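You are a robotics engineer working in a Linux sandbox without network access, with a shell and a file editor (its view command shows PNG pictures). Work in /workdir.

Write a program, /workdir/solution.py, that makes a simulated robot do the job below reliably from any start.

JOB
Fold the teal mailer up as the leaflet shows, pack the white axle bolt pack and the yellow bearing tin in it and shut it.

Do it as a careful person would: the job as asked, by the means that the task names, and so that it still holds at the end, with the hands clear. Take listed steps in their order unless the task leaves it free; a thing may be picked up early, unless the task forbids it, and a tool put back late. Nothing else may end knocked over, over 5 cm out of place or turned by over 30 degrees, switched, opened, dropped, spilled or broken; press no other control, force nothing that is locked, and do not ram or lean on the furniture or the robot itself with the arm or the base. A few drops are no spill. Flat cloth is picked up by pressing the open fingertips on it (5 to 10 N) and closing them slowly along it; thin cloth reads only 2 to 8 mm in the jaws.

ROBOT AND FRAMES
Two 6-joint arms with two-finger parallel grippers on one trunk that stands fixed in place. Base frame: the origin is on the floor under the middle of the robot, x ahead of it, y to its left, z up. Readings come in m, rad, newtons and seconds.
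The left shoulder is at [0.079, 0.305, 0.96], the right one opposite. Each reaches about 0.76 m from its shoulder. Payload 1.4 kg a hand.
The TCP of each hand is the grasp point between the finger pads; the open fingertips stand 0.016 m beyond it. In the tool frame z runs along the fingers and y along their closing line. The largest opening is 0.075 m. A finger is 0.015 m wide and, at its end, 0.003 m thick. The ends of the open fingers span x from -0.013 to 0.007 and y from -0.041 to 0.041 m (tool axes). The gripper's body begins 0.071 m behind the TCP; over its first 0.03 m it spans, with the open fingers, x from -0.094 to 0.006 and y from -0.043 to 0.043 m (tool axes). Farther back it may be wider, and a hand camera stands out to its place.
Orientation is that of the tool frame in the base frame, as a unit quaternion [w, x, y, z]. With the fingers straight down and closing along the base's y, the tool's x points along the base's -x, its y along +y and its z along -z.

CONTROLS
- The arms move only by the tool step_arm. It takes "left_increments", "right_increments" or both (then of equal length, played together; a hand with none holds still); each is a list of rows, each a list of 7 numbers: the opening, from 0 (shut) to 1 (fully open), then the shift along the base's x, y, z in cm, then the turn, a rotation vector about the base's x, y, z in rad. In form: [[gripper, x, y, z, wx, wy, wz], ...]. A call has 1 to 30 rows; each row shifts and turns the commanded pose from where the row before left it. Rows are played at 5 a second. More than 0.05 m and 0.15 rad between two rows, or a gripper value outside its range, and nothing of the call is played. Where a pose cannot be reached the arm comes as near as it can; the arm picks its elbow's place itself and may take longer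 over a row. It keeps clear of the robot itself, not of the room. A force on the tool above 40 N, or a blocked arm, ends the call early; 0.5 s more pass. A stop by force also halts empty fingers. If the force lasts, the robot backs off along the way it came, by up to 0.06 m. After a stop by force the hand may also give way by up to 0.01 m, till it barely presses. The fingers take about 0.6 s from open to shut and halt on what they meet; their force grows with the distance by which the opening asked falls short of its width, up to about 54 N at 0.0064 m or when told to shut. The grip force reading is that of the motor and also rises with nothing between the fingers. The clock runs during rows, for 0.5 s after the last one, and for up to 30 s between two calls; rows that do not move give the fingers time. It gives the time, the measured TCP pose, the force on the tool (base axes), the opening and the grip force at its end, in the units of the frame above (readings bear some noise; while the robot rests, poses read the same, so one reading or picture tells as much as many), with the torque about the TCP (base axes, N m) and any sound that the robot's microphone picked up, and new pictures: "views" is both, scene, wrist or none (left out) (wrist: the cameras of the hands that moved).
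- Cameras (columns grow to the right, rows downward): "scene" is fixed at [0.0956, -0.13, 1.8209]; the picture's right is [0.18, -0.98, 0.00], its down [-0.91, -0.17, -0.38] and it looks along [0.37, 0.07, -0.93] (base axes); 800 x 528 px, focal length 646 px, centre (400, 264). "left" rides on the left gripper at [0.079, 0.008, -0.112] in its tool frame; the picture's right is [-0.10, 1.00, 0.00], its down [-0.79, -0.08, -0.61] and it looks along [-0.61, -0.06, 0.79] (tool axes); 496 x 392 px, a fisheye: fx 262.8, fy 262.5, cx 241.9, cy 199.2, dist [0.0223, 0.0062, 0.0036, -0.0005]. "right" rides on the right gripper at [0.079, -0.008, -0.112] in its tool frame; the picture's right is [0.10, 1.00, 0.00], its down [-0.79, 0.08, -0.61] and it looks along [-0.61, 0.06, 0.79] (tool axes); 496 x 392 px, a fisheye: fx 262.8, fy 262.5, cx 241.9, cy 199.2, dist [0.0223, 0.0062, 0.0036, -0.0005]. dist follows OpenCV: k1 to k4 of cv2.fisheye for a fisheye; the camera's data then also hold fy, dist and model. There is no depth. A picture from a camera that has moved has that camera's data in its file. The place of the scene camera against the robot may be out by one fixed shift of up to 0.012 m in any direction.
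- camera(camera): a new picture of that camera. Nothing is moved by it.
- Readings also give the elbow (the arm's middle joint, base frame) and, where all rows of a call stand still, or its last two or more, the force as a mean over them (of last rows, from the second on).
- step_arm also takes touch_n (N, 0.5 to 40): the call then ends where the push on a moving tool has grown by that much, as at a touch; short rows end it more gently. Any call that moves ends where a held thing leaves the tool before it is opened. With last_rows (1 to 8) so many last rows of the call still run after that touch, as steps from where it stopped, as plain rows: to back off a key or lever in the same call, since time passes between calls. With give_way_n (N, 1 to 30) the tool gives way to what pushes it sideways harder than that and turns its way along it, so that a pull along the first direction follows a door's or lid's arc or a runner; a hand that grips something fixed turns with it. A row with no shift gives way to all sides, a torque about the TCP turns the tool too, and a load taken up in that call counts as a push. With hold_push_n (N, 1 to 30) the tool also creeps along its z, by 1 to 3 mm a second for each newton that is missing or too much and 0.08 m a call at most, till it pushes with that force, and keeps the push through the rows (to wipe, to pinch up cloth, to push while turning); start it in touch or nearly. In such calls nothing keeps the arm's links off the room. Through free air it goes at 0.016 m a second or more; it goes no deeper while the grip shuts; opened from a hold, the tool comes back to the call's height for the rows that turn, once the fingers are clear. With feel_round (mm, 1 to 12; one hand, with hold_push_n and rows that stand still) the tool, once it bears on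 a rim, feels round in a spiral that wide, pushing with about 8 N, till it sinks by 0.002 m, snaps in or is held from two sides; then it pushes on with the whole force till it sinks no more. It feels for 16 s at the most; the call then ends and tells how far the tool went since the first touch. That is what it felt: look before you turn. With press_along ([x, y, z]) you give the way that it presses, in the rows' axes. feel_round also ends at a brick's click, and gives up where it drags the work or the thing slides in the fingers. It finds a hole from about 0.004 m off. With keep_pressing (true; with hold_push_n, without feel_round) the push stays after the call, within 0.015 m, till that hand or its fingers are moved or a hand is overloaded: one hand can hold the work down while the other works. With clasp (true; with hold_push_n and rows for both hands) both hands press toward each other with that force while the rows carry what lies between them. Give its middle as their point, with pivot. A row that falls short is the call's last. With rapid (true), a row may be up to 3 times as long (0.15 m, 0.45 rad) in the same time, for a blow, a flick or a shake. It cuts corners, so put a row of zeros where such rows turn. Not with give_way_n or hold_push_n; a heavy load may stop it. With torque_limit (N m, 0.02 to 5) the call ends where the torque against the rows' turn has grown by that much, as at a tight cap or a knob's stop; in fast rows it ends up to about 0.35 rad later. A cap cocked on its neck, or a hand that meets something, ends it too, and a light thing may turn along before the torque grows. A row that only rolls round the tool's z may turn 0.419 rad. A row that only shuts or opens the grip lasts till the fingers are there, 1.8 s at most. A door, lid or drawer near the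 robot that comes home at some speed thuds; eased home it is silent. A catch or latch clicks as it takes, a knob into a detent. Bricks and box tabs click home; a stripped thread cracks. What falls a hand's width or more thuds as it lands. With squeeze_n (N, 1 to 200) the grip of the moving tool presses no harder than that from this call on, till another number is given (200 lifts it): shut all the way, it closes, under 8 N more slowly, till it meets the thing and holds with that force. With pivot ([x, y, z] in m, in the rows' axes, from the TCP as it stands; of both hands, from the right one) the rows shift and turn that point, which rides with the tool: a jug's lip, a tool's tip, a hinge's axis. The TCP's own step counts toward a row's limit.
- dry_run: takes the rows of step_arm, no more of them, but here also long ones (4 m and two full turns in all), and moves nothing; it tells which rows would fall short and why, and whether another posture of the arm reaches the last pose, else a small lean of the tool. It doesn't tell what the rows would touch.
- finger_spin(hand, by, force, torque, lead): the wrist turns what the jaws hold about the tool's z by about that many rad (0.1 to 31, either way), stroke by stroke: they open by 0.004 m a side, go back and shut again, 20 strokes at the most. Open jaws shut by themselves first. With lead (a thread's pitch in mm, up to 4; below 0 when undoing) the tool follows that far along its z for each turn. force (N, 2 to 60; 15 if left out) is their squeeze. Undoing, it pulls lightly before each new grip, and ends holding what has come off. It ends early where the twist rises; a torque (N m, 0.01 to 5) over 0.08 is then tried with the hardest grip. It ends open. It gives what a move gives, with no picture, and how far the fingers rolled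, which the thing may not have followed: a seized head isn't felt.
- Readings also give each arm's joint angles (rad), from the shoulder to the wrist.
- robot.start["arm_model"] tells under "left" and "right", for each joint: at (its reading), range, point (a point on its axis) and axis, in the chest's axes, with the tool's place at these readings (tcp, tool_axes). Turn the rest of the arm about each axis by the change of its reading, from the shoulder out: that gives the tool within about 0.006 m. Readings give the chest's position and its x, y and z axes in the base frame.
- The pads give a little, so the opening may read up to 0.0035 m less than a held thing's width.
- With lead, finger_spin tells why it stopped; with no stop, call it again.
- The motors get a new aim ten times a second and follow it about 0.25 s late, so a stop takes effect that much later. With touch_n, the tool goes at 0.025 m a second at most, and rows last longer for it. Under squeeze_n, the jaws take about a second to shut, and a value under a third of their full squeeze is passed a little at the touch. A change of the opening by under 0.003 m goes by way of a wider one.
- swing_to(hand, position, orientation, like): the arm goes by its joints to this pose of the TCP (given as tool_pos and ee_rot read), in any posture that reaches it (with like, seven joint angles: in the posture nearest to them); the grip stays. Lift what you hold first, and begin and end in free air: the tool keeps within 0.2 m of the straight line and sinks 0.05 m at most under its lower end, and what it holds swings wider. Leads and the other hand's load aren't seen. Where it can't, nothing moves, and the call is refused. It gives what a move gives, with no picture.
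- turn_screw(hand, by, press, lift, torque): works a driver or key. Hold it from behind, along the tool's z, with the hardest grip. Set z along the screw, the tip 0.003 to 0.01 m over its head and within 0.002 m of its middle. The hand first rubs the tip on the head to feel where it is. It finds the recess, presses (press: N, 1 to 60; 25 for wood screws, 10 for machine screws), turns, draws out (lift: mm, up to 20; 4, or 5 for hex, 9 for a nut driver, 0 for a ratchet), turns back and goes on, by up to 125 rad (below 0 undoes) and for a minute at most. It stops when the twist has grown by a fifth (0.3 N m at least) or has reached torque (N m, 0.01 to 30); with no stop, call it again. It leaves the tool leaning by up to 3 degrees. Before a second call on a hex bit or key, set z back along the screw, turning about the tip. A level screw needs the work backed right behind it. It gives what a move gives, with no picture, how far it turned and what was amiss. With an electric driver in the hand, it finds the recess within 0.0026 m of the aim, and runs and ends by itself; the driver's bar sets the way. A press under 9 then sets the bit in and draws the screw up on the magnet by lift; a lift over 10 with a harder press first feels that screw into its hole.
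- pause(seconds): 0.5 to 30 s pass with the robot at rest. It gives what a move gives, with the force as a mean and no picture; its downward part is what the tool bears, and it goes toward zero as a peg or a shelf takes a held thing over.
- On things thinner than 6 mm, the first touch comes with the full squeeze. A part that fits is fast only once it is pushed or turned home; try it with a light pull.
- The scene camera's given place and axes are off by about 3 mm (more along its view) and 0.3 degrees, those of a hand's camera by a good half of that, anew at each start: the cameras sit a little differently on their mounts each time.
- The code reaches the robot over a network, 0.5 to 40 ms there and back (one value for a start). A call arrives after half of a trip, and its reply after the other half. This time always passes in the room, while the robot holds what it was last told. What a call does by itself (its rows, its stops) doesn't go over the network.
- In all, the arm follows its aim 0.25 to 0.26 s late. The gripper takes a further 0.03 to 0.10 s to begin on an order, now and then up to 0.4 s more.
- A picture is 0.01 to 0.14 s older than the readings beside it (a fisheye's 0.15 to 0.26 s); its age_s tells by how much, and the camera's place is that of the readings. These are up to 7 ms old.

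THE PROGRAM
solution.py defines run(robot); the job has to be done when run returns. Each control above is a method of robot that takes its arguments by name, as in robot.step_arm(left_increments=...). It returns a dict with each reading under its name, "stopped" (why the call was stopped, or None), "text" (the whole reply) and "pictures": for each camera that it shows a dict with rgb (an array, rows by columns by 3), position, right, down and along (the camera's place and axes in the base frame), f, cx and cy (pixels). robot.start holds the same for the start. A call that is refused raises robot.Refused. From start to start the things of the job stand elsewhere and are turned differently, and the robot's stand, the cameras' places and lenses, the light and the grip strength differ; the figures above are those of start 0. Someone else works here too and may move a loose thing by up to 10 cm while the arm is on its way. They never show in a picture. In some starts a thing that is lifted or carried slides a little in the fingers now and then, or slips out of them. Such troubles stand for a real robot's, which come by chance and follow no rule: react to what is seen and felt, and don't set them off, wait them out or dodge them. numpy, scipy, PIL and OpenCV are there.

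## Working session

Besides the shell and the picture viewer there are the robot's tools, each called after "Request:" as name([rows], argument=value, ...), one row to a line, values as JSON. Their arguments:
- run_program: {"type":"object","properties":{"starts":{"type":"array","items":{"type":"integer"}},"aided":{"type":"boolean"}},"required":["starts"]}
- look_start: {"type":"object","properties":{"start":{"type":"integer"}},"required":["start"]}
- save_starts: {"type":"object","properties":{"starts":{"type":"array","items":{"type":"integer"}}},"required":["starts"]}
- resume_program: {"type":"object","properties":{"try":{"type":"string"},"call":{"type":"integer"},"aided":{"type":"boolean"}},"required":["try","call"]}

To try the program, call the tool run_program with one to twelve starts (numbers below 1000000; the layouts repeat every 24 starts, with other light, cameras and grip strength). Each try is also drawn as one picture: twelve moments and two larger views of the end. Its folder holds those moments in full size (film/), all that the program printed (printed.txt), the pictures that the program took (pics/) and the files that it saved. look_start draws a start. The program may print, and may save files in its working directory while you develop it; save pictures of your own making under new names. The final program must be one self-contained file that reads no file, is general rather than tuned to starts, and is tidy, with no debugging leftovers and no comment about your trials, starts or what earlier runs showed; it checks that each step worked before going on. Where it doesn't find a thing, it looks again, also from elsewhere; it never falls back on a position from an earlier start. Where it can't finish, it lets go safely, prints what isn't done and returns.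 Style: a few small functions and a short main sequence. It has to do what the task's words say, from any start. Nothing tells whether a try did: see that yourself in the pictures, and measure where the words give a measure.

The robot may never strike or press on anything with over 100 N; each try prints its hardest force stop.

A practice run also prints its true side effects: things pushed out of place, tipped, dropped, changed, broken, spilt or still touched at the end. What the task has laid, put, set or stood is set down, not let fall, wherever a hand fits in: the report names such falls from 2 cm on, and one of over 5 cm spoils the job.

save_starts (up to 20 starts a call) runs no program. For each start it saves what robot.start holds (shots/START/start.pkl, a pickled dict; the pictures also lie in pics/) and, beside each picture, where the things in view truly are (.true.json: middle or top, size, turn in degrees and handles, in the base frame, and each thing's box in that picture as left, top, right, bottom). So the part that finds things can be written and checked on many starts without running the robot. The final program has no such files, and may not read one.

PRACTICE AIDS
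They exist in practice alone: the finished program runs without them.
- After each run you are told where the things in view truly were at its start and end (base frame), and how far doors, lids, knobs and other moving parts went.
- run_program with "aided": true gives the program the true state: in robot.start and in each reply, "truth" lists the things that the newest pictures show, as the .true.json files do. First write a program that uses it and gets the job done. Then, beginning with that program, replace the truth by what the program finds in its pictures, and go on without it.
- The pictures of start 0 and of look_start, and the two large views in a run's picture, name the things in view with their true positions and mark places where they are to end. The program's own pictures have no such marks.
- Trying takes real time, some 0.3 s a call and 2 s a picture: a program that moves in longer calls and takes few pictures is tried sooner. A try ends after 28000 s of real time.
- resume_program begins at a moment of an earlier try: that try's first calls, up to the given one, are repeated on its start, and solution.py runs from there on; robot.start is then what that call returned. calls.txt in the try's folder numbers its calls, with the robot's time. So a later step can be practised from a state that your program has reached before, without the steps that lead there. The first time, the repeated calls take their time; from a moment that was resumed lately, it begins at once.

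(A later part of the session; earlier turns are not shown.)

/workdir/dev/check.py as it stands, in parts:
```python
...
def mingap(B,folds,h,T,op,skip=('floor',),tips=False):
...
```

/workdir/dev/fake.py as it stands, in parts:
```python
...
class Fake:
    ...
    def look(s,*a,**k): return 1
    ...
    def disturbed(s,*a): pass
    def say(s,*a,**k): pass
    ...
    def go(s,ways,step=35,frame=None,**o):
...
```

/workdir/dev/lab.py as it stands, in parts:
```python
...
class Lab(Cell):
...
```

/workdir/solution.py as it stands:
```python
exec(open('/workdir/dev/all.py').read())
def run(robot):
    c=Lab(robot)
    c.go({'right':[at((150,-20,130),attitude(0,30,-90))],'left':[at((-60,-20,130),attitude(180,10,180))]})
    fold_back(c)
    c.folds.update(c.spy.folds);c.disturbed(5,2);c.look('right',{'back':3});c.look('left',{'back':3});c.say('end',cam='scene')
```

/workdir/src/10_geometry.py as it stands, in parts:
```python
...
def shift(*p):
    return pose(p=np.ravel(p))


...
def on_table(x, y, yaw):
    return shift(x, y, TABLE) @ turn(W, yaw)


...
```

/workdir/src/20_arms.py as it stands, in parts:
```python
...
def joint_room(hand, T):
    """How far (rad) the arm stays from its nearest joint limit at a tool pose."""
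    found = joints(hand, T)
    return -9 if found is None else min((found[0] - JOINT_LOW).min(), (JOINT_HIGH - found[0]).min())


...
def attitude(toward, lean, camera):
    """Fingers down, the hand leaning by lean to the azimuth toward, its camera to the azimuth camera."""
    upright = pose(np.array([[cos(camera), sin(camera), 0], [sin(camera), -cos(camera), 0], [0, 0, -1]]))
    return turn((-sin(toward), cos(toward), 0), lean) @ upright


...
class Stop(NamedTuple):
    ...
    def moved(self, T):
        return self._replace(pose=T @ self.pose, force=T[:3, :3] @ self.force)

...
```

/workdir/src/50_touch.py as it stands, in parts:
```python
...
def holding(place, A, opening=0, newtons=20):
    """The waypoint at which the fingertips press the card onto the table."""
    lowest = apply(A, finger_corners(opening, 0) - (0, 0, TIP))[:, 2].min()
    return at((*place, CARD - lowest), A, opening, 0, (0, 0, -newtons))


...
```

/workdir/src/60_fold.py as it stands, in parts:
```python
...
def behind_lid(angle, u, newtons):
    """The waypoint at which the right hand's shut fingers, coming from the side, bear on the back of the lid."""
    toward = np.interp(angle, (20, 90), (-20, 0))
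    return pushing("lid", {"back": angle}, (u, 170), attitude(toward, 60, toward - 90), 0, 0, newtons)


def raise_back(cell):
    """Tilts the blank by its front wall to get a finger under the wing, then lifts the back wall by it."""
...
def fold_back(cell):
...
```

```bash
cd /workdir; cat src/60_fold.py; for f in all check lab fake t e10 e11; do echo "#### $f"; cat dev/$f.py; done; cat dev/x.sh
```

```text
# ---------------------------------------------------------------- folding

def pry_front(cell):
    """Pinches the front wall between its edge and the floor and rocks it up, which leaves a gap under it."""
    upright, toe = attitude(-90, 2.3, 0), np.array([40, -52, CARD])

    def rocked(angle, width, opening, newtons, lever):
        T = turn(U, -angle, toe) @ tip_at(toe, upright, -width / 2)
        return Stop(T, opening, (0, 0, -newtons), (0, lever, TIP))

    cell.go({"right": [rocked(0, 73, 73, 0, 0).raised(h) for h in (50, 10)]})
    cell.look("right")
    cell.go({"right": [rocked(0, 73, 73, 0, 0), rocked(0, 73, 73, 22, -8)]}, step=8)
    cell.say("pressed", ["right"], ["front"], -1, "right")  # dev
    cell.go({"right": [rocked(0, 71, 0, 22, -8)] * 7}, squeeze_n=14)
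    cell.say("shut", ["right"], ["front"], -1, "right")  # dev
    cell.go({"right": [rocked(26, 69, 0, 22, -36)] * 6}, step=5)
    cell.say("rocked", ["right"], ["front"], -1, "right")  # dev
    cell.go({"right": [rocked(26, 75, 75, 22, -36)] * 2 + [rocked(26, 75, 75, 0, 0), rocked(5, 75, 75, 0, 0).raised(30)]},
            squeeze_n=200)
    cell.say("free", ["right"], ["front"], -1, "right")  # dev


def front_ways():
    hold = holding((-52, 5), attitude(180, 35, -110))
    scoop = attitude(-80, 38, 0)
    entry = [at((22, -132, w), scoop, 40, 1) for w in (40, 9)] + [at((22, -111, 8), scoop, 40, 1)]
    arc = [scooping("front", {"front": a}, (22, -120.5), scoop, 40, 1, 11, 5) for a in (22, 36, 50)]
    arc += [pushing("front", {"front": a}, (22, -108), attitude(toward, lean, 0), 40, 1, 6.3)
            for a, toward, lean in ((65, -80, 38), (82, -65, 36), (100, -50, 32), (120, -35, 29), (138, -25, 28))]
    return hold, entry, arc


def fold_front(cell):
    hold, entry, arc = front_ways()
    cell.go({"left": [hold.raised(70)], "right": entry[:1]})
    press_down(cell, "left", hold)
    cell.go({"right": entry[1:] + arc}, step=8)
    cell.arms.wait(15)
    cell.say("held", HANDS, ["front"], 1, "right")  # dev
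    cell.go({"right": [stop.eased() for stop in arc[-2:2:-1]] + [arc[3].raised(70)]}, step=10)
    cell.folds["front"] = 80
    lift_off(cell, "left", hold)


def gripping_front(u, angle, camera):
    """The waypoint at which the open fingers stand astride the front wall."""
    lean = 90 - angle
    return at((u, -61.5 - 32 * cos(angle), CARD / 2 + 32 * sin(angle)), attitude(-90, lean, camera), 30)


def behind_lid(angle, u, newtons):
    """The waypoint at which the right hand's shut fingers, coming from the side, bear on the back of the lid."""
    toward = np.interp(angle, (20, 90), (-20, 0))
    return pushing("lid", {"back": angle}, (u, 170), attitude(toward, 60, toward - 90), 0, 0, newtons)


def raise_back(cell):
    """Tilts the blank by its front wall to get a finger under the wing, then lifts the back wall by it."""
    grasp = gripping_front(-45, cell.folds["front"], 180)
    gripped = grasp._replace(opening=0)
    hold = holding((-15, 20), attitude(200, 35, -100))
    rod = attitude(-20, 60, -110)
    cell.go({"left": [grasp.raised(60), grasp], "right": [at((170, 150, w), rod) for w in (70, 13)]})
    cell.grip("left", 0)
    cell.go({"left": [gripped.moved(turn(V, -9, np.array([-221.5, 0, 0])))]}, step=8)
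    cell.go({"right": [at((106, 172, 12), rod)]}, step=12)
    cell.say("under", HANDS, ["front", "back"], 0, "right")  # dev
    cell.go({"left": [gripped.raised(3)]}, step=8)
    cell.say("down", HANDS, ["front", "back", "lid", "right wing"], 0, "right")  # dev
    cell.go({"left": [grasp, grasp, grasp.raised(70), hold.raised(80), hold.raised(25)]})
    cell.go({"left": [hold.raised(-2), hold], "right": [behind_lid(18, 106, 2).plus(-1, 0, 0)]}, step=8)
    cell.say("hold", HANDS, ["front", "back", "lid", "right wing"], 0, "right")  # dev
    for stop in [behind_lid(a, 106, 3).plus(-1.5 * cos(a), 0, 0) for a in (35, 55, 75, 95)]:
        cell.go({"right": [stop]}, step=10)
        cell.say(f"{apply(stop.pose, (0, 0, TIP)).round()} {stop.force.round(1)}", ["right"], ["back", "lid", "right wing"], 0, "scene")  # dev
    cell.arms.wait(3)
    cell.go({"right": [behind_lid(a, 106, 0) for a in (70, 40)]}, step=12)
    cell.folds["back"] = 47
    lift_off(cell, "left", hold)
    cell.say("relaxed", HANDS, ["back", "lid", "right wing"], 0, "scene")  # dev


def fold_back(cell):
    hold = holding((-150, -15), attitude(180, 30, 180), 75, 24)
    cell.go({"left": [hold.raised(90)], "right": [behind_lid(40, 90, 0)]})
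    press_down(cell, "left", hold)
    for stop in [behind_lid(a, 85, n).plus(0, 0, -1.2 * (a > 90)) for a, n in ((55, .5), (75, 1.7), (95, 2.7), (115, 2.7), (137, 2.2))]:
        cell.go({"right": [stop]}, step=10)
        cell.say(f"{apply(stop.pose, (0, 0, TIP)).round()} {stop.force.round(1)}", ["right"], ["back", "lid", "right wing"], 0, "scene")  # dev
    cell.arms.wait(15)
    cell.say("held", HANDS, ["back", "lid", "right wing", "left wing"], 0, "scene")  # dev
    cell.go({"right": [behind_lid(a, 85, 0) for a in (115, 95, 72)] + [behind_lid(72, 190, 0)]}, step=15)
    cell.folds["back"] = 80
    lift_off(cell, "left", hold)
#### all
import glob as _g
for _f in sorted(_g.glob('/workdir/src/*.py'))+['/workdir/dev/check.py','/workdir/dev/lab.py']: exec(compile(open(_f).read(),_f,'exec'))
#### check
# offline clearance + viewer (dev only)
def _box(x0,x1,y0,y1,z0,z1): return np.array([(x,y,z) for x in(x0,x1) for y in(y0,y1) for z in(z0,z1)],float)
def _fill(V,n=4):
    g=np.linspace(0,1,n);a,b,c=[m.ravel()[:,None] for m in np.meshgrid(g,g,g,indexing='ij')]
    return sum(V[4*i+2*j+k]*(a if i else 1-a)*(b if j else 1-b)*(c if k else 1-c) for i in(0,1) for j in(0,1) for k in(0,1))
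def hand_parts(op):
    P={}
    S=[(0,-5,3),(10,-13,5),(20,-22,7),(40,-38,11),(60,-58,17),(80,-97,22)]
    for sg in(-1,1):
        for i in range(len(S)-1):
            (s0,x0,t0),(s1,x1,t1)=S[i],S[i+1];h=op/2
            o=lambda t:min(h+t,max(46,h+3))
            P[f'f{"+" if sg>0 else "-"}{i}']=np.array([(x,sg*y,16-s) for s,xm,t in((s0,x0,t0),(s1,x1,t1)) for x in(xm,6) for y in(h,o(t))],float)
    P['body']=_box(-98,8,-43,43,-100,-68); P['motor']=_box(-74,-15,-29,29,-166,-100)
    P['bar']=_box(-15,79,-10,10,-133,-118); P['cam']=_box(64,95,-22,22,-133,-100)
    return P
_HP={}
def hand_points(op):
    k=round(op)
    if k not in _HP:
        P=hand_parts(k);pts=[_fill(v,4 if n[0]=='f' else 6) for n,v in P.items()]
        _HP[k]=(np.vstack(pts),np.concatenate([[n]*len(p) for n,p in zip(P,pts)]))
    return _HP[k]
def arm_spheres(h,T):
    r=joints(h,T)
    if r is None: return np.zeros((0,3))
    E,J,Wr=r[1]; return np.vstack([np.linspace(E,J,10),np.linspace(J,Wr,4)])
def poly_dist(q,O):
    O=np.array(O,float);A=O;D=np.roll(O,-1,0)-O;rel=q[:,None,:2]-A
    t=np.clip((rel*D).sum(2)/(D*D).sum(1),0,1);d=np.linalg.norm(rel-t[...,None]*D,axis=2).min(1)
    y0,y1=A[:,1],A[:,1]+D[:,1];cr=((y0>q[:,1:2])!=(y1>q[:,1:2]))&(q[:,:1]<A[:,0]+(q[:,1:2]-y0)*D[:,0]/np.where(D[:,1]==0,1e-9,D[:,1]))
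    return np.hypot(np.where(cr.sum(1)%2,0,d),q[:,2])-1.5
def clear(B,folds,hands,lim=12,skip=()):
    """hands: {h:(T_world,op)} -> text of near things"""
    PP=panel_poses(folds);out=[];W_={}
    for h,(T,op) in hands.items():
        pts,names=hand_points(op);w=apply(T,pts);sp=arm_spheres(h,T);W_[h]=(w,sp)
        r=joints(h,T);m=joint_room(h,T)
        s=f'{h[0]} room {m:.2f}'+('' if r is None or m>.25 else f' q{np.argmin(np.minimum(r[0]-JOINT_LOW,JOINT_HIGH-r[0]))+1}')
        far=np.array([n[0]!='f' or n[2] not in'01' for n in names])
        i=np.argmin(np.where(far,w[:,2],9e9))
        if w[i,2]-TABLE<lim: s+=f' table:{names[i]}={w[i,2]-TABLE:.0f}'
        if len(sp) and sp[:,2].min()-38-TABLE<lim: s+=f' table:arm={sp[:,2].min()-38-TABLE:.0f}'
        for n,(_,_,_,O) in PANELS.items():
            if n in skip: continue
            Ti=inverse(B@PP[n]);d=poly_dist(apply(Ti,w),O);i=np.argmin(d);j=np.argmin(np.where(far,d,9e9))
            if d[j]<lim: s+=f' [{n}:{names[j]}={d[j]:.0f}]'
            elif d[i]<lim/2: s+=f' ({n}:{d[i]:.0f})'
            if len(sp):
                d=poly_dist(apply(Ti,sp),O).min()-38
                if d<lim: s+=f' [{n}:arm={d:.0f}]'
        out.append(s)
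    if len(W_)==2:
        from scipy.spatial import cKDTree as K
        (a,sa),(b,sb)=W_.values();d=K(a).query(b)[0].min()
        if len(sa) and len(sb): d=min(d,K(sa).query(b)[0].min()-38,K(sb).query(a)[0].min()-38,K(sa).query(sb)[0].min()-76)
        out.append(f'hands {d:.0f}')
    return ' | '.join(out)
def draw(B,folds,hands,size=330,k=.55,views=((-90,90),(-90,0),(0,0))):
    from scipy.spatial import ConvexHull
    PP=panel_poses(folds);Bi=inverse(B);polys=[]
    for n,(_,_,_,O) in PANELS.items(): polys.append((apply(PP[n],np.c_[np.array(O,float),np.zeros(len(O))]),(150,160,60),0))
    for h,(T,op) in hands.items():
        col=(90,90,200) if h=='right' else (200,120,90)
        for n,v in hand_parts(op).items(): polys.append((apply(Bi@T,v),col,1))
        for c in arm_spheres(h,T)[5:]: polys.append((apply(Bi,c[None]),col,2))
    ims=[]
    for az,el in views:
        e=np.array([cos(az)*cos(el),sin(az)*cos(el),sin(el)]);r=np.array([-sin(az),cos(az),0]);u=np.cross(e,r)
        im=np.full((size,size,3),255,np.uint8);c0=np.array([0,0,110])
        pr=lambda P:np.int32(np.c_[size/2+k*(P-c0)@r,size/2-k*(P-c0)@u]*8)
        if el<10: y=int(size/2+k*110);cv2.line(im,(0,y),(size,y),(0,0,0),1)
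        for P,col,kind in sorted(polys,key=lambda p:(p[0]@e).mean()):
            q=pr(P);o=im.copy()
            if kind==2: cv2.circle(o,tuple(map(int,q[0])),int(38*k*8),col,-1,cv2.LINE_AA,3);im=cv2.addWeighted(o,.2,im,.8,0);continue
            if kind: q=cv2.convexHull(q)
            cv2.fillPoly(o,[q],col,cv2.LINE_AA,3);im=cv2.addWeighted(o,.5,im,.5,0);cv2.polylines(im,[q],True,(40,40,40),1,cv2.LINE_AA,3)
        ims.append(im)
    return np.vstack(ims)
def overlay(view,box,folds,text=''):
    im=(255*(view.rgb[...,::-1]/255)**.7).clip(0,255).astype(np.uint8).copy()
    im[view.hidden>0]=im[view.hidden>0]*.7+np.array([60,0,60])
    _,px,_,_,bey=visible_edges(view,box,folds)
    for p,b in zip(px,bey): cv2.circle(im,tuple(int(v) for v in np.rint(p)),1 if b<0 else 0,(0,0,255) if b<0 else (0,255,255),-1)
    cv2.putText(im,text,(4,14),0,.5,(255,255,255),1);return im
def read_tool(r,h):
    w,x,y,z=r[h+'_ee_rot'];return pose(Rotation.from_quat([x,y,z,w]).as_matrix(),1000*np.array(r[h+'_tool_pos']))
def grid(ims,cols,out='/tmp/m.png',sc=1):
    h=max(i.shape[0] for i in ims);w=max(i.shape[1] for i in ims)
    G=np.zeros((h*((len(ims)+cols-1)//cols),w*cols,3),np.uint8)
    for k,i in enumerate(ims): G[k//cols*h:k//cols*h+i.shape[0],k%cols*w:k%cols*w+i.shape[1]]=i
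    cv2.imwrite(out,cv2.resize(G,None,fx=sc,fy=sc,interpolation=cv2.INTER_AREA) if sc!=1 else G)
def mingap(B,folds,h,T,op,skip=('floor',),tips=False):
    PP=panel_poses(folds);pts,names=hand_points(op);far=np.array([n[0]!='f' or n[2] not in'01' for n in names])
    w=apply(T,pts);sp=arm_spheres(h,T);best=(w[far,2].min()-TABLE,'table')
    if len(sp): best=min(best,(sp[:,2].min()-38-TABLE,'table arm'))
    for n,(_,_,_,O) in PANELS.items():
        if n in skip: continue
        Ti=inverse(B@PP[n]);best=min(best,(poly_dist(apply(Ti,w if tips else w[far]),O).min(),n))
        if len(sp): best=min(best,(poly_dist(apply(Ti,sp),O).min()-38,n+' arm'))
    return best
#### lab
# practice helpers (dev only)
import pickle,os,glob,time as _time
TRUE_NAMES={'front wall':'front','back wall':'back','lid':'lid','tuck flap':'tuck'}
for _s in SIDE:
    TRUE_NAMES.update({f'{_s} front ear':f'{_s} front ear',f'{_s} back ear':f'{_s} back ear',f'{_s} lid wing':f'{_s} wing',f'{_s} outer wall':f'{_s} outer',f'{_s} wall top':f'{_s} top',f'{_s} inner wall':f'{_s} inner'})
class Spy:
    """wraps the robot: logs replies and truth, keeps state for resuming"""
    def __init__(s,r): s.r=r;s.start=r.start;s.Refused=r.Refused;s.log=[];s.folds={};s.B=None;s.tilt=0;s.things={};s.states={};s.fresh=set();s.eat(r.start)
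    def eat(s,r):
        t=r.get('truth') or []
        if isinstance(t,dict): t=t['things']
        if t: s.fresh=set()
        for q in t:
            s.things[q['name']]=q;n=TRUE_NAMES.get(q['name'][12:])
            if n and 'now' in q: s.folds[n]=q['now'];s.fresh.add(n)
            if q['name']=='teal mailer': s.B=on_table(1000*q['centre'][0],1000*q['centre'][1],q['yaw']);s.tilt=q['tilt'];s.z=q['centre'][2];s.fresh.add('floor')
    def __getattr__(s,n):
        f=getattr(s.r,n)
        def g(**k):
            r=f(**k);s.eat(r);s.log.append((n,k,r))
            if n!='dry_run':
                x=[l for l in r['text'].split('\n') if l and not l.startswith(('left_','right_','chest','time','Pictures','picture','stops so far')) and 'joints allow' not in l]
                if (x and n!='camera') or r['stopped']: print('  |',(r['stopped'] or ' | '.join(x))[:150])
            return r
        return g
import copy
class LabArms(Arms):
    def move(s,ways,step=35,**o):
        for h,w in ways.items():
            for T,_ in w:
                if T is not None and joint_room(h,T)<0: print('LIMIT',h,T[:3,3].round(),round(joint_room(h,T),2))
        ok=super().move(ways,step,**o);s.lab.snap();return ok
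    def wait(s,t): super().wait(t);s.lab.snap()
class Lab(Cell):
    def __init__(s,robot):
        s.spy=Spy(robot);a=LabArms(s.spy);a.lab=s;super().__init__(a);s.keep={};s.n=0;s.base=0;s.looks=[]
        if robot.start['time']>0:
            k=s.key();best=None
            for f in sorted(glob.glob('/workdir/runs/*/states.pkl'))[::-1][:60]:
                try: S=pickle.load(open(f,'rb'))
                except Exception: continue
                for q,st in S.items():
                    d=abs(q[0]-k[0])+500*(abs(np.subtract(q[1],k[1])).max()+abs(np.subtract(q[2],k[2])).max())
                    if best is None or d<best[0]: best=(d,f,st)
                if best and best[0]<.15: break
            if best[0]>1.2: raise SystemError(f'NO STATE {k} {best[:2]}')
            a.aim,a.opening,s.keep,s.spy.folds,s.spy.B,s.state,s.spread,s.folds=best[2];s.base=s.keep.get('calls',32);print('resumed',s.base)
    def key(s): r=s.arms.reply;return (round(r['time'],1),tuple(np.round(r['right_tool_pos'],3)),tuple(np.round(r['left_tool_pos'],3)))
    def snap(s):
        s.keep['calls']=s.base+len(s.spy.log)
        s.spy.states[s.key()]=copy.deepcopy((s.arms.aim,s.arms.opening,s.keep,s.spy.folds,s.spy.B,s.state,s.spread,s.folds));pickle.dump(s.spy.states,open('states.pkl','wb'))
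    def cheat(s):
        s.spy.camera(camera='scene');B=s.spy.B;s.state[24:]=B[0,3],B[1,3],yaw_of(B)
    def note(s,view,seen,folds,share):
        s.n+=1;cv2.imwrite(f'fit{s.n:03d}.jpg',overlay(view,seen,folds,f'{s.n} {share:.2f}'));s._last=(seen,folds)
    def look(s,hand,loose={},**k):
        b0=s.box;pre=copy.deepcopy((s.state,s.spread,s.folds,{q:v for q,v in s.arms.reply.items() if q!='pictures'}))
        q=super().look(hand,loose,**k);D=inverse(b0)@s.box;sp=s.spy
        s.looks.append((hand,loose,pre,sp.log[-1][2],dict(sp.folds),sp.B));pickle.dump(s.looks[-1],open(f'look{s.n:03d}.pkl','wb'))
        print(f'  look{s.n} {hand[0]} {q:.2f} moved({D[0,3]:.0f},{D[1,3]:.0f},{yaw_of(D):.1f})',' '.join(f"{n}:{s._last[1].get(n,0):.0f}({sp.folds.get(n,0):.0f}{'' if n in sp.fresh else '?'})" for n in loose));s.snap();return q
    def say(s,tag='',hands=HANDS,names=None,finger=0,cam=None):
        if cam: s.spy.camera(camera=cam)
        sp=s.spy;Bi=inverse(s.box);r=s.arms.reply;s.snap();t=f"#{s.base+len(sp.log)} t{r['time']:.0f} {tag}:"
        for h in hands: t+=f" {h[0]}{apply(Bi@s.tool(h),[0,finger*s.arms.width(h)/2,TIP]).round().astype(int).tolist()} w{s.arms.width(h):.1f}g{r[h+'_gripper_force']:.0f} F{(-Bi[:3,:3]@r[h+'_force']).round().astype(int).tolist()} D{(Bi[:3,:3]@s.arms.push(h)).round(1).tolist()}"
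        if sp.B is not None: D=Bi@sp.B;t+=f" box({D[0,3]:.0f},{D[1,3]:.0f},{yaw_of(D):.0f}"+(f",t{sp.tilt},z{sp.z*1000-741:.0f})" if sp.tilt else ')')
        print(t.replace(', ',','),' '.join(f"{n}{'=' if n in sp.fresh else '~'}{sp.folds[n]:.0f}" for n in names or sp.folds if n in sp.folds and(names or abs(sp.folds[n])>1.5)))
#### fake
# offline run of the job's motions: joint room and clearances (dev only)
import sys
_REC={}
def _wrap(f):
    def g(panel,folds,*a,**k):
        st=f(panel,folds,*a,**k);_REC[st.pose.round(3).tobytes()]=dict(folds);_REC[st.mirrored().pose.round(3).tobytes()]={n.replace('right','left'):v for n,v in folds.items()};return st
    return g
pushing=_wrap(pushing);scooping=_wrap(scooping)
class FakeArms:
    def __init__(s): s.opening={h:75 for h in HANDS}
    def wait(s,t): pass
    def width(s,h): return s.opening[h]
class Fake:
    def __init__(s,x=430,y=0,yaw=-90,folds={},lim=8,quiet=False):
        s.box=on_table(x,y,yaw);s.folds=dict(folds);s.now=dict(folds);s.arms=FakeArms();s.lim=lim;s.quiet=quiet;s.frames=[];s._f=dict(folds)
        s.T={h:s.box@at((SIDE[h]*200,-30,150),attitude(90-90*SIDE[h],20,-90)).pose for h in HANDS}
    def tool(s,h): return s.T[h]
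    def look(s,*a,**k): return 1
    def check(s,*a,**k): return True
    def disturbed(s,*a): pass
    def say(s,*a,**k): pass
    def grip(s,h,o,**k): s.arms.opening[h]=o
    def go(s,ways,step=35,frame=None,**o):
        F=s.box if frame is None else frame;worst={}
        for n,v in s.folds.items():
            if s._f.get(n)!=v: s.now[n]=v
        s._f=dict(s.folds)
        def note(k,d,i):
            if k not in worst or d<worst[k][0]: worst[k]=(d,i)
        for i in range(max(map(len,ways.values()))):
            st={h:w[i].moved(F) for h,w in ways.items() if i<len(w)};rec=[_REC.get(w[i].pose.round(3).tobytes()) for h,w in ways.items() if i<len(w)]
            f0=dict(s.now)
            for r in rec:
                if r: s.now.update(r)
            n=max(1,min(8,int(max(max(np.linalg.norm(d[:3])/15,np.linalg.norm(d[3:])/10) for d in [difference(q.pose,s.T[h]) for h,q in st.items()]))))
            for h,q in st.items():
                s.arms.opening[h]=q.opening if q.opening is not None else s.arms.opening[h]
                note(h[0]+' room',100*joint_room(h,straining(h,q.pose,q.force,apply(q.pose,q.point))),i)
            for t in np.arange(1,n+1)/n:
                T={h:between(s.T[h],st[h].pose,t) if h in st else s.T[h] for h in HANDS};f={k:f0.get(k,0)+t*(v-f0.get(k,0)) for k,v in s.now.items()};PP=panel_poses(f);Wd={}
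                for h in HANDS:
                    pts,names=hand_points(s.arms.opening[h]);w=apply(T[h],pts);sp=arm_spheres(h,T[h]);Wd[h]=(w,sp)
                    if h not in st and not any(rec): continue
                    note(h[0]+' room',100*joint_room(h,T[h]),i)
                    far=np.array([m[0]!='f' or m[2] not in'01' for m in names]);j=np.argmin(np.where(far,w[:,2],9e9));note(f'{h[0]} table',w[j,2]-TABLE,f'{i}{names[j]}')
                    for m,(_,_,_,O) in PANELS.items():
                        Ti=inverse(s.box@PP[m]);q=apply(Ti,w);near=abs(q[:,2])<s.lim+2
                        if near.any():
                            d=poly_dist(q[near],O);j=np.argmin(d)
                            if m!='floor' or far[near][j]: note(f'{h[0]} {m}',d[j],f'{i}{names[near][j]}')
                        if len(sp): note(f'{h[0]} {m}',poly_dist(apply(Ti,sp),O).min()-38,f'{i}arm')
                from scipy.spatial import cKDTree as K
                (a,sa),(b,sb)=Wd.values();d=K(a).query(b)[0].min()
                if len(sa) and len(sb): d=min(d,K(sa).query(b)[0].min()-38,K(sb).query(a)[0].min()-38,K(sa).query(sb)[0].min()-76)
                note('hands',d,i)
            for h,q in st.items(): s.T[h]=q.pose
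            s.frames.append((dict(s.now),{h:(s.T[h],s.arms.opening[h]) for h in HANDS}))
        fr=sys._getframe(1);fr=fr.f_back if fr.f_code.co_name in('press_down','lift_off','both') else fr
        t=' '.join(f'[{k} {d:.0f} @{i}]' for k,(d,i) in worst.items() if d<(30 if k=='hands' else 15 if 'room' in k else s.lim))
        if t or not s.quiet: print(f'{fr.f_code.co_name}:{fr.f_lineno} ({len(s.frames)-1})',t)
        return True
    def show(s,idx,**k): cv2.imwrite('/tmp/v.png',np.hstack([draw(s.box,*s.frames[i],**k) for i in idx]))
#### t
exec(open('/workdir/dev/all.py').read());exec(open('/workdir/dev/fake.py').read())
c=Fake(430,quiet=True)
pry_front(c);c.folds['front']=16;fold_front(c);raise_back(c);fold_back(c)
#### e10
def pinch(c,hand,name,crease,o,L,inner,tilts,extra=2.,N=20):
    out=np.array([cos(o),sin(o),0]);A=attitude(o,2.3,o-90*inner);crease=np.array([*crease,3.])
    back=JAW-L-4;p=crease-back*out;ax=np.cross(out,W)
    def P(ph,w,g,n,off,d=0): q=p+d*out;return Stop(turn(ax,ph,q)@tip_at(q,A,inner*w/2),g,(0,0,-n),(0,inner*off,TIP))
    def say(t): c.say(t,[hand],[name],inner,hand);print('   ',c.arms.reply[hand+'_moment'],c.arms.reply[hand+'_gripper_force'],round(c.arms.width(hand),1))
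    c.go({hand:[at(p+50*W,A,75,inner),at(p+12*W,A,75,inner)]});c.disturbed(3,1);c.look(hand,{name:1})
    c.go({hand:[P(0,75,75,0,0),P(0,75,75,N,-8)]},step=8);say('pressed')
    g=JAW-4-extra
    c.go({hand:[P(0,71,g,N,-8)]*4},step=8);say('shut')
    for t in tilts:
        g2=g-L*(1-cos(t*.2))
        c.go({hand:[P(t,70,g,N,38)]},step=20);say(f'{t}')
    c.go({hand:[P(t,75,75,N,38),P(t,75,75,N,38),P(t,75,75,0,38),P(t,75,75,0,38).moved(shift(0,0,50))]});say('free')
def run(robot):
    c=Lab(robot)
    c.go({'right':[at((45,-49,60),attitude(0,0,0),75,-1)]})
    pinch(c,'right','right front ear',(95,-85),0,57,1,(8,16,24,32,40))
    pinch(c,'right','right inner',(164,0),0,57.5,1,(8,16,24,32))
    c.go({'right':[at((250,-49,150),attitude(0,0,-90),75)]})
    pinch(c,'left','front',(-45,-61.5),-90,59,1,(4,4,4,8,8,8))
#### e11
def run(robot):
    c=Lab(robot)
    c.go({'right':[at((150,-20,130),attitude(0,30,-90))],'left':[at((-60,-20,130),attitude(180,10,180))]})
    fold_back(c)
    c.folds.update(c.spy.folds);c.disturbed(5,2);c.look('right',{'back':3});c.look('left',{'back':3});c.say('end',cam='scene')
#!/bin/bash
# build an experiment: solution.py = all + given file
cd /workdir; (echo "exec(open('/workdir/dev/all.py').read())"; cat "$@") > solution.py; python3 -c "compile(open('solution.py').read(),'s','exec')"
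```

View /workdir/start0/pics/000_scene.png

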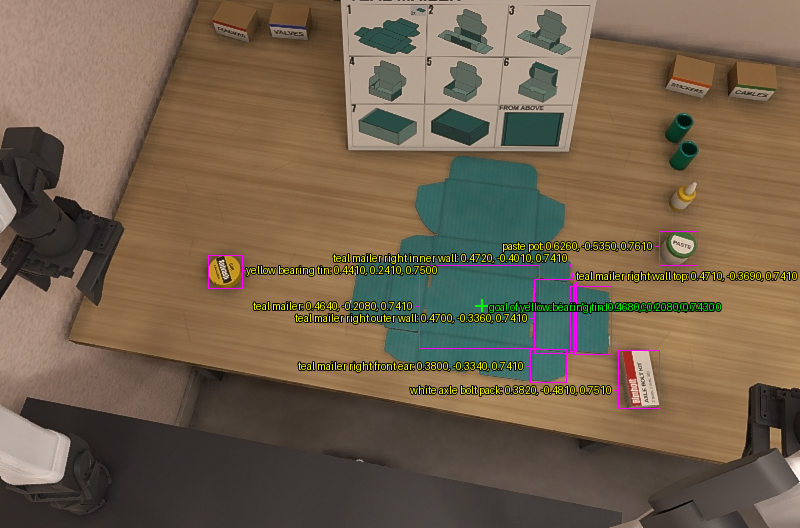

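```bash
cd /workdir; cat > /tmp/a.py <<'E'
exec(open('/workdir/dev/all.py').read());exec(open('/workdir/dev/fake.py').read())
B=on_table(430,0,-90)
import itertools
print('phase 1 holder')
res=[]
for tw,ln,cam,u,v in itertools.product((180,195,210,225),(25,35,45),(180,-135,-90,90,135),(-15,-35),(10,20)):
    st=holding((u,v),attitude(tw,ln,cam));T=B@st.pose
    g=min(mingap(B,{'front':80,'back':a,'lid':l},'left',T,0,skip=('floor',),tips=True) for a,l in((0,0),(75,8),(97,12)))
    res.append((round(g[0]),g[1],round(joint_room('left',T),2),tw,ln,cam,u,v))
for r in sorted([r for r in res if r[2]>.2],reverse=True)[:10]: print(r)
print('phase 2 holder')
res=[]
for tw,ln,cam,u,v in itertools.product((165,180,195),(20,30,40),(180,0),(-150,-170,-190),(-15,0,15)):
    st=holding((u,v),attitude(tw,ln,cam+tw-180),75);T=B@st.pose
    g=min(mingap(B,{'front':80,'back':a,'lid':l},'left',T,75,skip=('floor','left outer','left top','left inner'),tips=True) for a,l in((95,8),(115,10),(137,12)))
    res.append((round(g[0]),g[1],round(joint_room('left',T),2),tw,ln,cam,u,v))
for r in sorted([r for r in res if r[2]>.2],reverse=True)[:25]: print(r)
E
python3 /tmp/a.py
```

```text
phase 1 holder
(11, 'lid', np.float64(1.1), 225, 35, 180, -15, 20)
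(11, 'lid', np.float64(1.04), 225, 35, 180, -35, 20)
(9, 'lid', np.float64(1.2), 225, 25, 180, -15, 10)
(9, 'lid', np.float64(1.16), 225, 25, 180, -35, 10)
(7, 'lid', np.float64(1.11), 210, 35, 180, -15, 10)
(7, 'lid', np.float64(1.05), 210, 35, 180, -35, 10)
(6, 'lid', np.float64(0.97), 210, 45, 180, -15, 20)
(6, 'lid', np.float64(0.92), 210, 45, 180, -35, 20)
(5, 'left front ear', np.float64(0.88), 210, 45, 180, -35, 10)
(5, 'front', np.float64(1.06), 225, 35, 180, -15, 10)
phase 2 holder
(18, 'table', np.float64(0.89), 195, 40, 180, -190, 0)
(18, 'table', np.float64(0.89), 195, 40, 180, -190, -15)
(18, 'table', np.float64(0.59), 180, 40, 180, -190, -15)
(18, 'table', np.float64(0.58), 180, 40, 180, -190, 15)
(18, 'table', np.float64(0.58), 180, 40, 180, -190, 0)
(18, 'table', np.float64(0.25), 165, 40, 180, -190, -15)
(18, 'table', np.float64(0.24), 165, 40, 180, -190, 15)
(18, 'left wing', np.float64(0.89), 195, 40, 180, -190, 15)
(17, 'left wing', np.float64(0.25), 165, 40, 180, -190, 0)
(12, 'left wing', np.float64(0.74), 165, 20, 0, -190, 0)
(11, 'table', np.float64(0.81), 165, 30, 0, -190, -15)
(11, 'table', np.float64(0.77), 165, 30, 0, -190, 0)
(11, 'table', np.float64(0.72), 165, 30, 0, -190, 15)
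(11, 'table', np.float64(0.55), 180, 30, 0, -190, 15)
(11, 'table', np.float64(0.55), 180, 30, 0, -190, 0)
(11, 'table', np.float64(0.55), 180, 30, 0, -190, -15)
(11, 'table', np.float64(0.49), 180, 30, 0, -170, 0)
(11, 'table', np.float64(0.49), 180, 30, 0, -170, -15)
(11, 'table', np.float64(0.24), 195, 30, 0, -190, 15)
(11, 'table', np.float64(0.24), 195, 30, 0, -190, 0)
(11, 'table', np.float64(0.24), 195, 30, 0, -190, -15)
(11, 'left wing', np.float64(0.74), 165, 20, 0, -190, -15)
(11, 'left wing', np.float64(0.66), 180, 40, 180, -170, -15)
(11, 'left wing', np.float64(0.47), 180, 20, 0, -190, 0)
(11, 'left wing', np.float64(0.47), 180, 20, 0, -190, -15)
```

```bash
cd /workdir; python3 - <<'E'
s=open('src/60_fold.py').read()
s=s.replace("hold = holding((-15, 20), attitude(200, 35, -100))","hold = holding((-25, 18), attitude(225, 35, 180))")
s=s.replace("for a in (35, 55, 75, 95)]","for a in (35, 55, 72, 88)]").replace('for a in (70, 40)]}, step=12)\n    cell.folds["back"] = 47','for a in (65, 35)]}, step=12)\n    cell.folds["back"] = 42')
s=s.replace("hold = holding((-150, -15), attitude(180, 30, 180), 75, 24)","hold = holding((-182, -5), attitude(195, 38, 195), 75, 24)")
s=s.replace("[behind_lid(a, 85, 0) for a in (115, 95, 72)] + [behind_lid(72, 190, 0)]","[behind_lid(a, 85, 0) for a in (115, 95, 68)] + [behind_lid(68, 85, 0).moved(shift(110, 0, 20))]")
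s=s.replace("[behind_lid(40, 90, 0)]","[behind_lid(35, 90, 0)]")
open('src/60_fold.py','w').write(s)
E
cat > dev/t.py <<'E'
exec(open('/workdir/dev/all.py').read());exec(open('/workdir/dev/fake.py').read())
c=Fake(430,quiet=True,folds={'front':80})
raise_back(c);fold_back(c)
E
python3 dev/t.py
cat > dev/e11.py <<'E'
def run(robot):
    c=Lab(robot)
    c.go({'right':[at((170,60,130),attitude(0,30,-90))],'left':[at((-60,-20,130),attitude(180,10,180))]})
    c.disturbed(3,1);c.look('left',{'front':3});c.look('right',{'front':3});c.say('start',cam='scene')
    raise_back(c)
    c.disturbed(5,2);c.look('left',{'back':8,'lid':3});c.look('right',{'back':3,'lid':3});c.say('mid',cam='scene')
    fold_back(c)
    c.disturbed(5,2);c.look('right',{'back':5,'lid':5});c.look('left',{'back':3,'lid':3});c.say('end',cam='scene')
E
dev/x.sh dev/e11.py
```

```text
raise_back:68 (2) [l front 0 @0f-0]
raise_back:69 (3) [r right wing 6 @0f-0]
raise_back:71 (4) [l front -1 @0f-0]
raise_back:74 (11) [r table 6 @0f-2] [r right wing 0 @0f+2]
raise_back:77 (12) [r right wing -0 @0f+3]
raise_back:77 (13) [r right wing -1 @0f+3]
raise_back:77 (14) [r right wing -0 @0f+3]
raise_back:77 (15) [r right wing 0 @0f+2]
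raise_back:80 (17) [r right wing -1 @1f+3]
fold_back:88 (20) [r right wing -1 @0f+4]
fold_back:89 (23) [l left top 6 @1f-0] [l left inner -1 @1f-0]
fold_back:91 (24) [l left top 7 @0f-0] [l left inner 0 @0f-0] [r right wing -1 @0f+3]
fold_back:91 (25) [l left top 7 @0f-0] [l left inner 0 @0f-0] [r right wing -1 @0f+4]
fold_back:91 (26) [l left top 7 @0f-0] [l left inner 0 @0f-0] [r lid 0 @0f-0] [r right wing 0 @0f-0]
fold_back:91 (27) [l left top 7 @0f-0] [l left inner 0 @0f-0] [r lid -0 @0f-0] [r right wing -0 @0f-0]
fold_back:91 (28) [l left top 7 @0f-0] [l left inner 0 @0f-0] [r lid -0 @0f-0] [r right wing -0 @0f-0]
fold_back:95 (32) [l left top 7 @0f-0] [l left inner 0 @0f-0] [r lid -0 @0f-0] [r right wing -1 @2f+4]
fold_back:97 (34) [l left top 6 @0f-0] [l left inner -1 @0f-0]
```

Request:
resume_program(try="029_start4", call=66, aided=true)

```text
start 4: the program ran to its end; ended at 141 s after 51 calls; force stops 2, the hardest at 44 N; side effects: none; picture: runs/031_start4/film.png
truly, at the start (base frame, m): teal mailer middle [0.408, -0.007, 0.741], turned -87.0 degrees; white axle bolt pack middle [0.44, -0.298, 0.751], turned -17.0 degrees; teal mailer inside top [0.412, -0.006, 0.743], turned -87.0 degrees; yellow bearing tin middle [0.468, 0.393, 0.75], turned 156.0 degrees; teal mailer right front ear middle [0.325, -0.133, 0.741], turned to -0.0 degrees (shut 90.0, open 0.0); teal mailer left inner wall middle [0.398, 0.186, 0.741], turned to 0.0 degrees (shut 90.0, open 0.0); teal mailer front wall middle [0.318, -0.011, 0.741], turned to 0.0 degrees (shut 90.0, open 0.0); teal mailer left wall top middle [0.4, 0.154, 0.741], turned to 0.0 degrees (shut 90.0, open 0.0); teal mailer left front ear middle [0.313, 0.111, 0.741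], turned to -0.0 degrees (shut 90.0, open 0.0); teal mailer left outer wall middle [0.402, 0.121, 0.741], turned to 0.0 degrees (shut 90.0, open 0.0); teal mailer right outer wall middle [0.415, -0.134, 0.741], turned to 0.0 degrees (shut 90.0, open 0.0); teal mailer right wall top middle [0.417, -0.167, 0.741], turned to 0.0 degrees (shut 90.0, open 0.0); teal mailer right inner wall middle [0.418, -0.199, 0.741], turned to 0.0 degrees (shut 90.0, open 0.0); teal mailer left back ear middle [0.492, 0.12, 0.741], turned to 0.0 degrees (shut 90.0, open 0.0); teal mailer right back ear middle [0.504, -0.124, 0.741], turned to 0.0 degrees (shut 90.0, open 0.0); teal mailer back wall middle [0.499, -0.002, 0.741], turned to -0.0 degrees (shut 90.0, open 0.0)
truly, at the end (base frame, m): teal mailer middle [0.422, -0.004, 0.742], turned -78.0 degrees; white axle bolt pack middle [0.44, -0.298, 0.751], turned -17.0 degrees; teal mailer inside top [0.426, -0.003, 0.743], turned -78.0 degrees; yellow bearing tin middle [0.468, 0.393, 0.75], turned 156.0 degrees; teal mailer left inner wall middle [0.383, 0.185, 0.742], turned to 0.4 degrees (shut 90.0, open 0.0); teal mailer left wall top middle [0.389, 0.154, 0.742], turned to -0.5 degrees (shut 90.0, open 0.0); teal mailer left front ear middle [0.332, 0.102, 0.769], turned to -1.2 degrees (shut 90.0, open 0.0); teal mailer left outer wall middle [0.396, 0.122, 0.742], turned to 0.0 degrees (shut 90.0, open 0.0); teal mailer right back ear middle [0.535, -0.105, 0.742], turned to 0.0 degrees (shut 90.0, open 0.0); teal mailer right lid wing middle [0.622, -0.073, 0.742], turned to 0.5 degrees (shut 90.0, open 0.0); teal mailer right outer wall middle [0.448, -0.129, 0.742], turned to 0.0 degrees (shut 90.0, open 0.0); teal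 mailer left back ear middle [0.485, 0.134, 0.742], turned to 1.1 degrees (shut 90.0, open 0.0); teal mailer right wall top middle [0.455, -0.161, 0.742], turned to -0.0 degrees (shut 90.0, open 0.0); teal mailer back wall middle [0.511, 0.015, 0.741], turned to 0.0 degrees (shut 90.0, open 0.0); teal mailer right inner wall middle [0.461, -0.193, 0.742], turned to -0.0 degrees (shut 90.0, open 0.0); teal mailer right front ear middle [0.381, -0.137, 0.769], turned to -1.2 degrees (shut 90.0, open 0.0)
truly, parts that move: teal mailer right front ear turns from 90 (shut) to 0 (open) degrees: -0 at the start, -1.2 to -0 on the way, -1.2 at the end; teal mailer left inner wall turns from 90 (shut) to 0 (open) degrees: 0 at the start, 0 to 0.6 on the way, 0.4 at the end; teal mailer front wall turns from 90 (shut) to 0 (open) degrees: 0 at the start, 0 to 86.7 on the way, 79.9 at the end; teal mailer left wall top turns from 90 (shut) to 0 (open) degrees: 0 at the start, -0.7 to 0.5 on the way, -0.5 at the end; teal mailer left front ear turns from 90 (shut) to 0 (open) degrees: -0 at the start, -1.2 to -0 on the way, -1.2 at the end; teal mailer left outer wall turns from 90 (shut) to 0 (open) degrees: 0 at the start, 0 to 1.9 on the way, 0 at the end; teal mailer right outer wall turns from 90 (shut) to 0 (open) degrees: 0 at the start, -0.1 to 0.4 on the way, 0 at the end; teal mailer right wall top turns from 90 (shut) to 0 (open) degrees: 0 at the start, 0 to 0 on the way, -0 at the end
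05,74,115] w0.1g40 F[2,9,0] D[-0.3,-1.3,-1.6] box(-9,7,6) back=-0 lid~0 right wing~0
LIMIT right [ 567. -116.  837.] -9
LIMIT right [ 607. -111.  780.] -9
  | right hand out of reach, approached as far as the arm can: row 5 (row 5: the arm can't take that pose from this posture; short by 0.012 m and 0.017 ra
#93 t107 relaxed: l[-33,6,78] w0.0g0 F[1,1,1] D[1.7,0.2,3.3] r[103,97,91] w0.1g40 F[1,-2,1] D[0.0,0.0,0.0] box(-10,6,6) back=-0 lid~0 right wing=0
  look3 l 0.05 moved(0,0,-0.0) back:41(-0) lid:0(0?)
  look4 r 0.09 moved(0,0,-0.0) back:42(-0) lid:0(0?)
#97 t108 mid: l[-33,6,78] w0.0g0 F[-1,0,0] D[1.7,0.2,3.4] r[103,96,90] w0.1g40 F[0,-2,2] D[0.0,0.0,0.0] box(-10,6,6) front=80
LIMIT right [612. -94. 772.] -9
  | right hand out of reach, approached as far as the arm can: row 2 (row 2: the arm can't take that pose from this posture; short by 0.022 m and 0.035 ra
  | stopped in row 14 (left hand): the force on the tool passed its limit at 44 N (the readings are from after the stop); the commanded pose is now the me
LIMIT right [590. -92. 816.] -9
  | right hand out of reach, approached as far as the arm can: row 1 (row 1: the arm can't take that pose from this posture; short by 0.006 m and 0.0 rad)
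#101 t113 [ 85. 155.  68.] [ 0.  -0.4  0.3]: r[100,116,83] w0.1g40 F[0,3,-1] D[0.0,0.0,0.0] box(-9,9,6) back=-0 lid~0 right wing=0
#103 t115 [ 85. 111. 101.] [ 0.  -1.6  0.4]: r[85,111,105] w0.1g40 F[-1,0,0] D[-0.5,-0.4,-0.8] box(-9,9,6) back=-0 lid~0 right wing=0
#105 t116 [ 85.  60. 110.] [ 0.  -2.7 -1.4]: r[86,49,96] w0.1g40 F[2,4,0] D[-1.2,1.0,0.8] box(-9,9,6) back=-0 lid~0 right wing~0
#107 t118 [ 85.  23. 103.] [ 0.  -2.4 -2.3]: r[87,12,88] w0.1g40 F[-1,-1,0] D[-0.3,-0.7,1.2] box(-9,9,6) back=-0 lid~0 right wing~0
#109 t120 [ 85. -13.  81.] [ 0.  -1.5 -2.8]: r[88,-18,68] w0.1g40 F[-2,-6,3] D[0.4,-1.6,0.8] box(-9,9,6) back=-0 lid~0 right wing~0
#111 t135 held: l[-180,-9,8] w75.1g0 F[0,1,-5] D[-0.4,-0.3,0.4] r[88,-18,68] w0.1g40 F[-1,0,0] D[-0.4,-0.5,-0.1] box(-9,9,6) back=0 lid~0 right wing~0 left wing~0
LIMIT right [564. -95. 839.] -9
LIMIT right [ 575. -204.  859.] -9
  | right hand out of reach, approached as far as the arm can: row 12 (row 12: the arm can't take that pose from this posture; short by 0.01 m and 0.017 r
  look5 r 0.08 moved(0,0,-0.0) back:80(0) lid:-0(0?)
  look6 l 0.66 moved(-7,10,5.9) back:80(0) lid:0(0?)
#117 t141 end: l[-181,-4,85] w75.2g0 F[0,0,1] D[-1.5,-0.9,5.8] r[100,91,107] w0.1g40 F[1,-1,-1] D[0.0,0.0,0.0] box(-2,-1,0) front~80
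```

```bash
cd /workdir; head -30 runs/031_start4/printed.txt | cut -c1-220; ls runs/031_start4 runs/031_start4/pics | head -60
```

```text
resumed 66
  look1 l 0.93 moved(1,-1,0.0) front:80(80)
  look2 r 0.93 moved(-0,1,0.1) front:80(80)
#71 t78 start: l[-61,-19,127] w0.2g40 F[-1,-1,0] D[0.9,0.1,0.4] r[169,61,133] w0.1g40 F[0,-2,0] D[-0.4,4.5,-3.4] box(-4,-4,0) front=80
#76 t85 under: l[-57,-70,58] w2.6g52 F[-2,0,0] D[0.1,0.7,0.6] r[105,169,11] w0.1g40 F[0,6,-2] D[-2.3,7.8,-3.4] box(-11,-7,0,t8,z27) front=78 back=0
#78 t86 down: l[-49,-67,37] w2.6g52 F[3,2,0] D[2.4,0.8,-2.4] r[106,169,12] w0.1g40 F[0,0,-1] D[-2.8,9.2,-4.3] box(-8,-3,0,t6,z9) front=87 back=0 lid=-0 right wing=2
  | stopped in row 22 (left hand): the force on the tool passed its limit at 41 N (the readings are from after the stop); the commanded pose is now the me
#81 t94 hold: l[-20,23,10] w0.0g0 F[0,-1,-3] D[0.0,0.0,0.0] r[104,175,6] w0.1g40 F[0,5,0] D[0.0,0.0,0.0] box(-9,4,3,t2,z3) front=80 back=2 lid=1 right wing=3
LIMIT right [ 607. -111.  780.] -9
  | right hand out of reach, approached as far as the arm can: row 3 (row 3: the arm is stretched; short by 0.009 m and 0.035 rad)
#83 t95 [106. 172.  33.] [-1.2 -1.7  2.5]: r[103,159,6] w0.1g40 F[0,-1,1] D[0.0,0.0,0.0] box(-9,7,6) back=-0 lid=0 right wing=0
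LIMIT right [ 585. -114.  821.] -9
  | right hand out of reach, approached as far as the arm can: row 3 (row 3: the arm is stretched; short by 0.01 m and 0.035 rad)
#85 t96 [106. 148.  73.] [-0.9 -2.5  1.7]: r[103,157,35] w0.1g40 F[0,-2,2] D[0.0,0.0,0.0] box(-9,7,6) back=-0 lid=0 right wing=0
#87 t99 [106. 114.  99.] [-0.5 -2.9  0.9]: r[104,113,106] w0.1g40 F[-1,-7,2] D[-0.6,-0.9,-0.9] box(-9,7,6) back=-0 lid~0 right wing=0
#89 t100 [106.  74. 110.] [-0.1 -3.   0.1]: r[105,74,115] w0.1g40 F[2,9,0] D[-0.3,-1.3,-1.6] box(-9,7,6) back=-0 lid~0 right wing~0
LIMIT right [ 567. -116.  837.] -9
LIMIT right [ 607. -111.  780.] -9
  | right hand out of reach, approached as far as the arm can: row 5 (row 5: the arm can't take that pose from this posture; short by 0.012 m and 0.017 ra
#93 t107 relaxed: l[-33,6,78] w0.0g0 F[1,1,1] D[1.7,0.2,3.3] r[103,97,91] w0.1g40 F[1,-2,1] D[0.0,0.0,0.0] box(-10,6,6) back=-0 lid~0 right wing=0
  look3 l 0.05 moved(0,0,-0.0) back:41(-0) lid:0(0?)
  look4 r 0.09 moved(0,0,-0.0) back:42(-0) lid:0(0?)
#97 t108 mid: l[-33,6,78] w0.0g0 F[-1,0,0] D[1.7,0.2,3.4] r[103,96,90] w0.1g40 F[0,-2,2] D[0.0,0.0,0.0] box(-10,6,6) front=80
LIMIT right [612. -94. 772.] -9
  | right hand out of reach, approached as far as the arm can: row 2 (row 2: the arm can't take that pose from this posture; short by 0.022 m and 0.035 ra
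  | stopped in row 14 (left hand): the force on the tool passed its limit at 44 N (the readings are from after the stop); the commanded pose is now the me
LIMIT right [590. -92. 816.] -9
  | right hand out of reach, approached as far as the arm can: row 1 (row 1: the arm can't take that pose from this posture; short by 0.006 m and 0.0 rad)
#101 t113 [ 85. 155.  68.] [ 0.  -0.4  0.3]: r[100,116,83] w0.1g40 F[0,3,-1] D[0.0,0.0,0.0] box(-9,9,6) back=-0 lid~0 right wing=0
#103 t115 [ 85. 111. 101.] [ 0.  -1.6  0.4]: r[85,111,105] w0.1g40 F[-1,0,0] D[-0.5,-0.4,-0.8] box(-9,9,6) back=-0 lid~0 right wing=0
runs/031_start4:
calls.txt
film
film.png
fit001.jpg
fit002.jpg
fit003.jpg
fit004.jpg
fit005.jpg
fit006.jpg
look001.pkl
look002.pkl
look003.pkl
look004.pkl
look005.pkl
look006.pkl
pics
printed.txt
solution.py
states.pkl

runs/031_start4/pics:
080_scene.json
080_scene.png
083_left.json
083_left.png
084_right.json
084_right.png
085_scene.json
085_scene.png
091_right.json
091_right.png
093_right.json
093_right.png
097_right.json
097_right.png
099_scene.json
099_scene.png
101_scene.json
101_scene.png
103_scene.json
103_scene.png
105_scene.json
105_scene.png
110_scene.json
110_scene.png
112_left.json
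112_left.png
113_right.json
113_right.png
114_scene.json
114_scene.png
118_scene.json
118_scene.png
120_scene.json
120_scene.png
122_scene.json
122_scene.png
124_scene.json
124_scene.png
```

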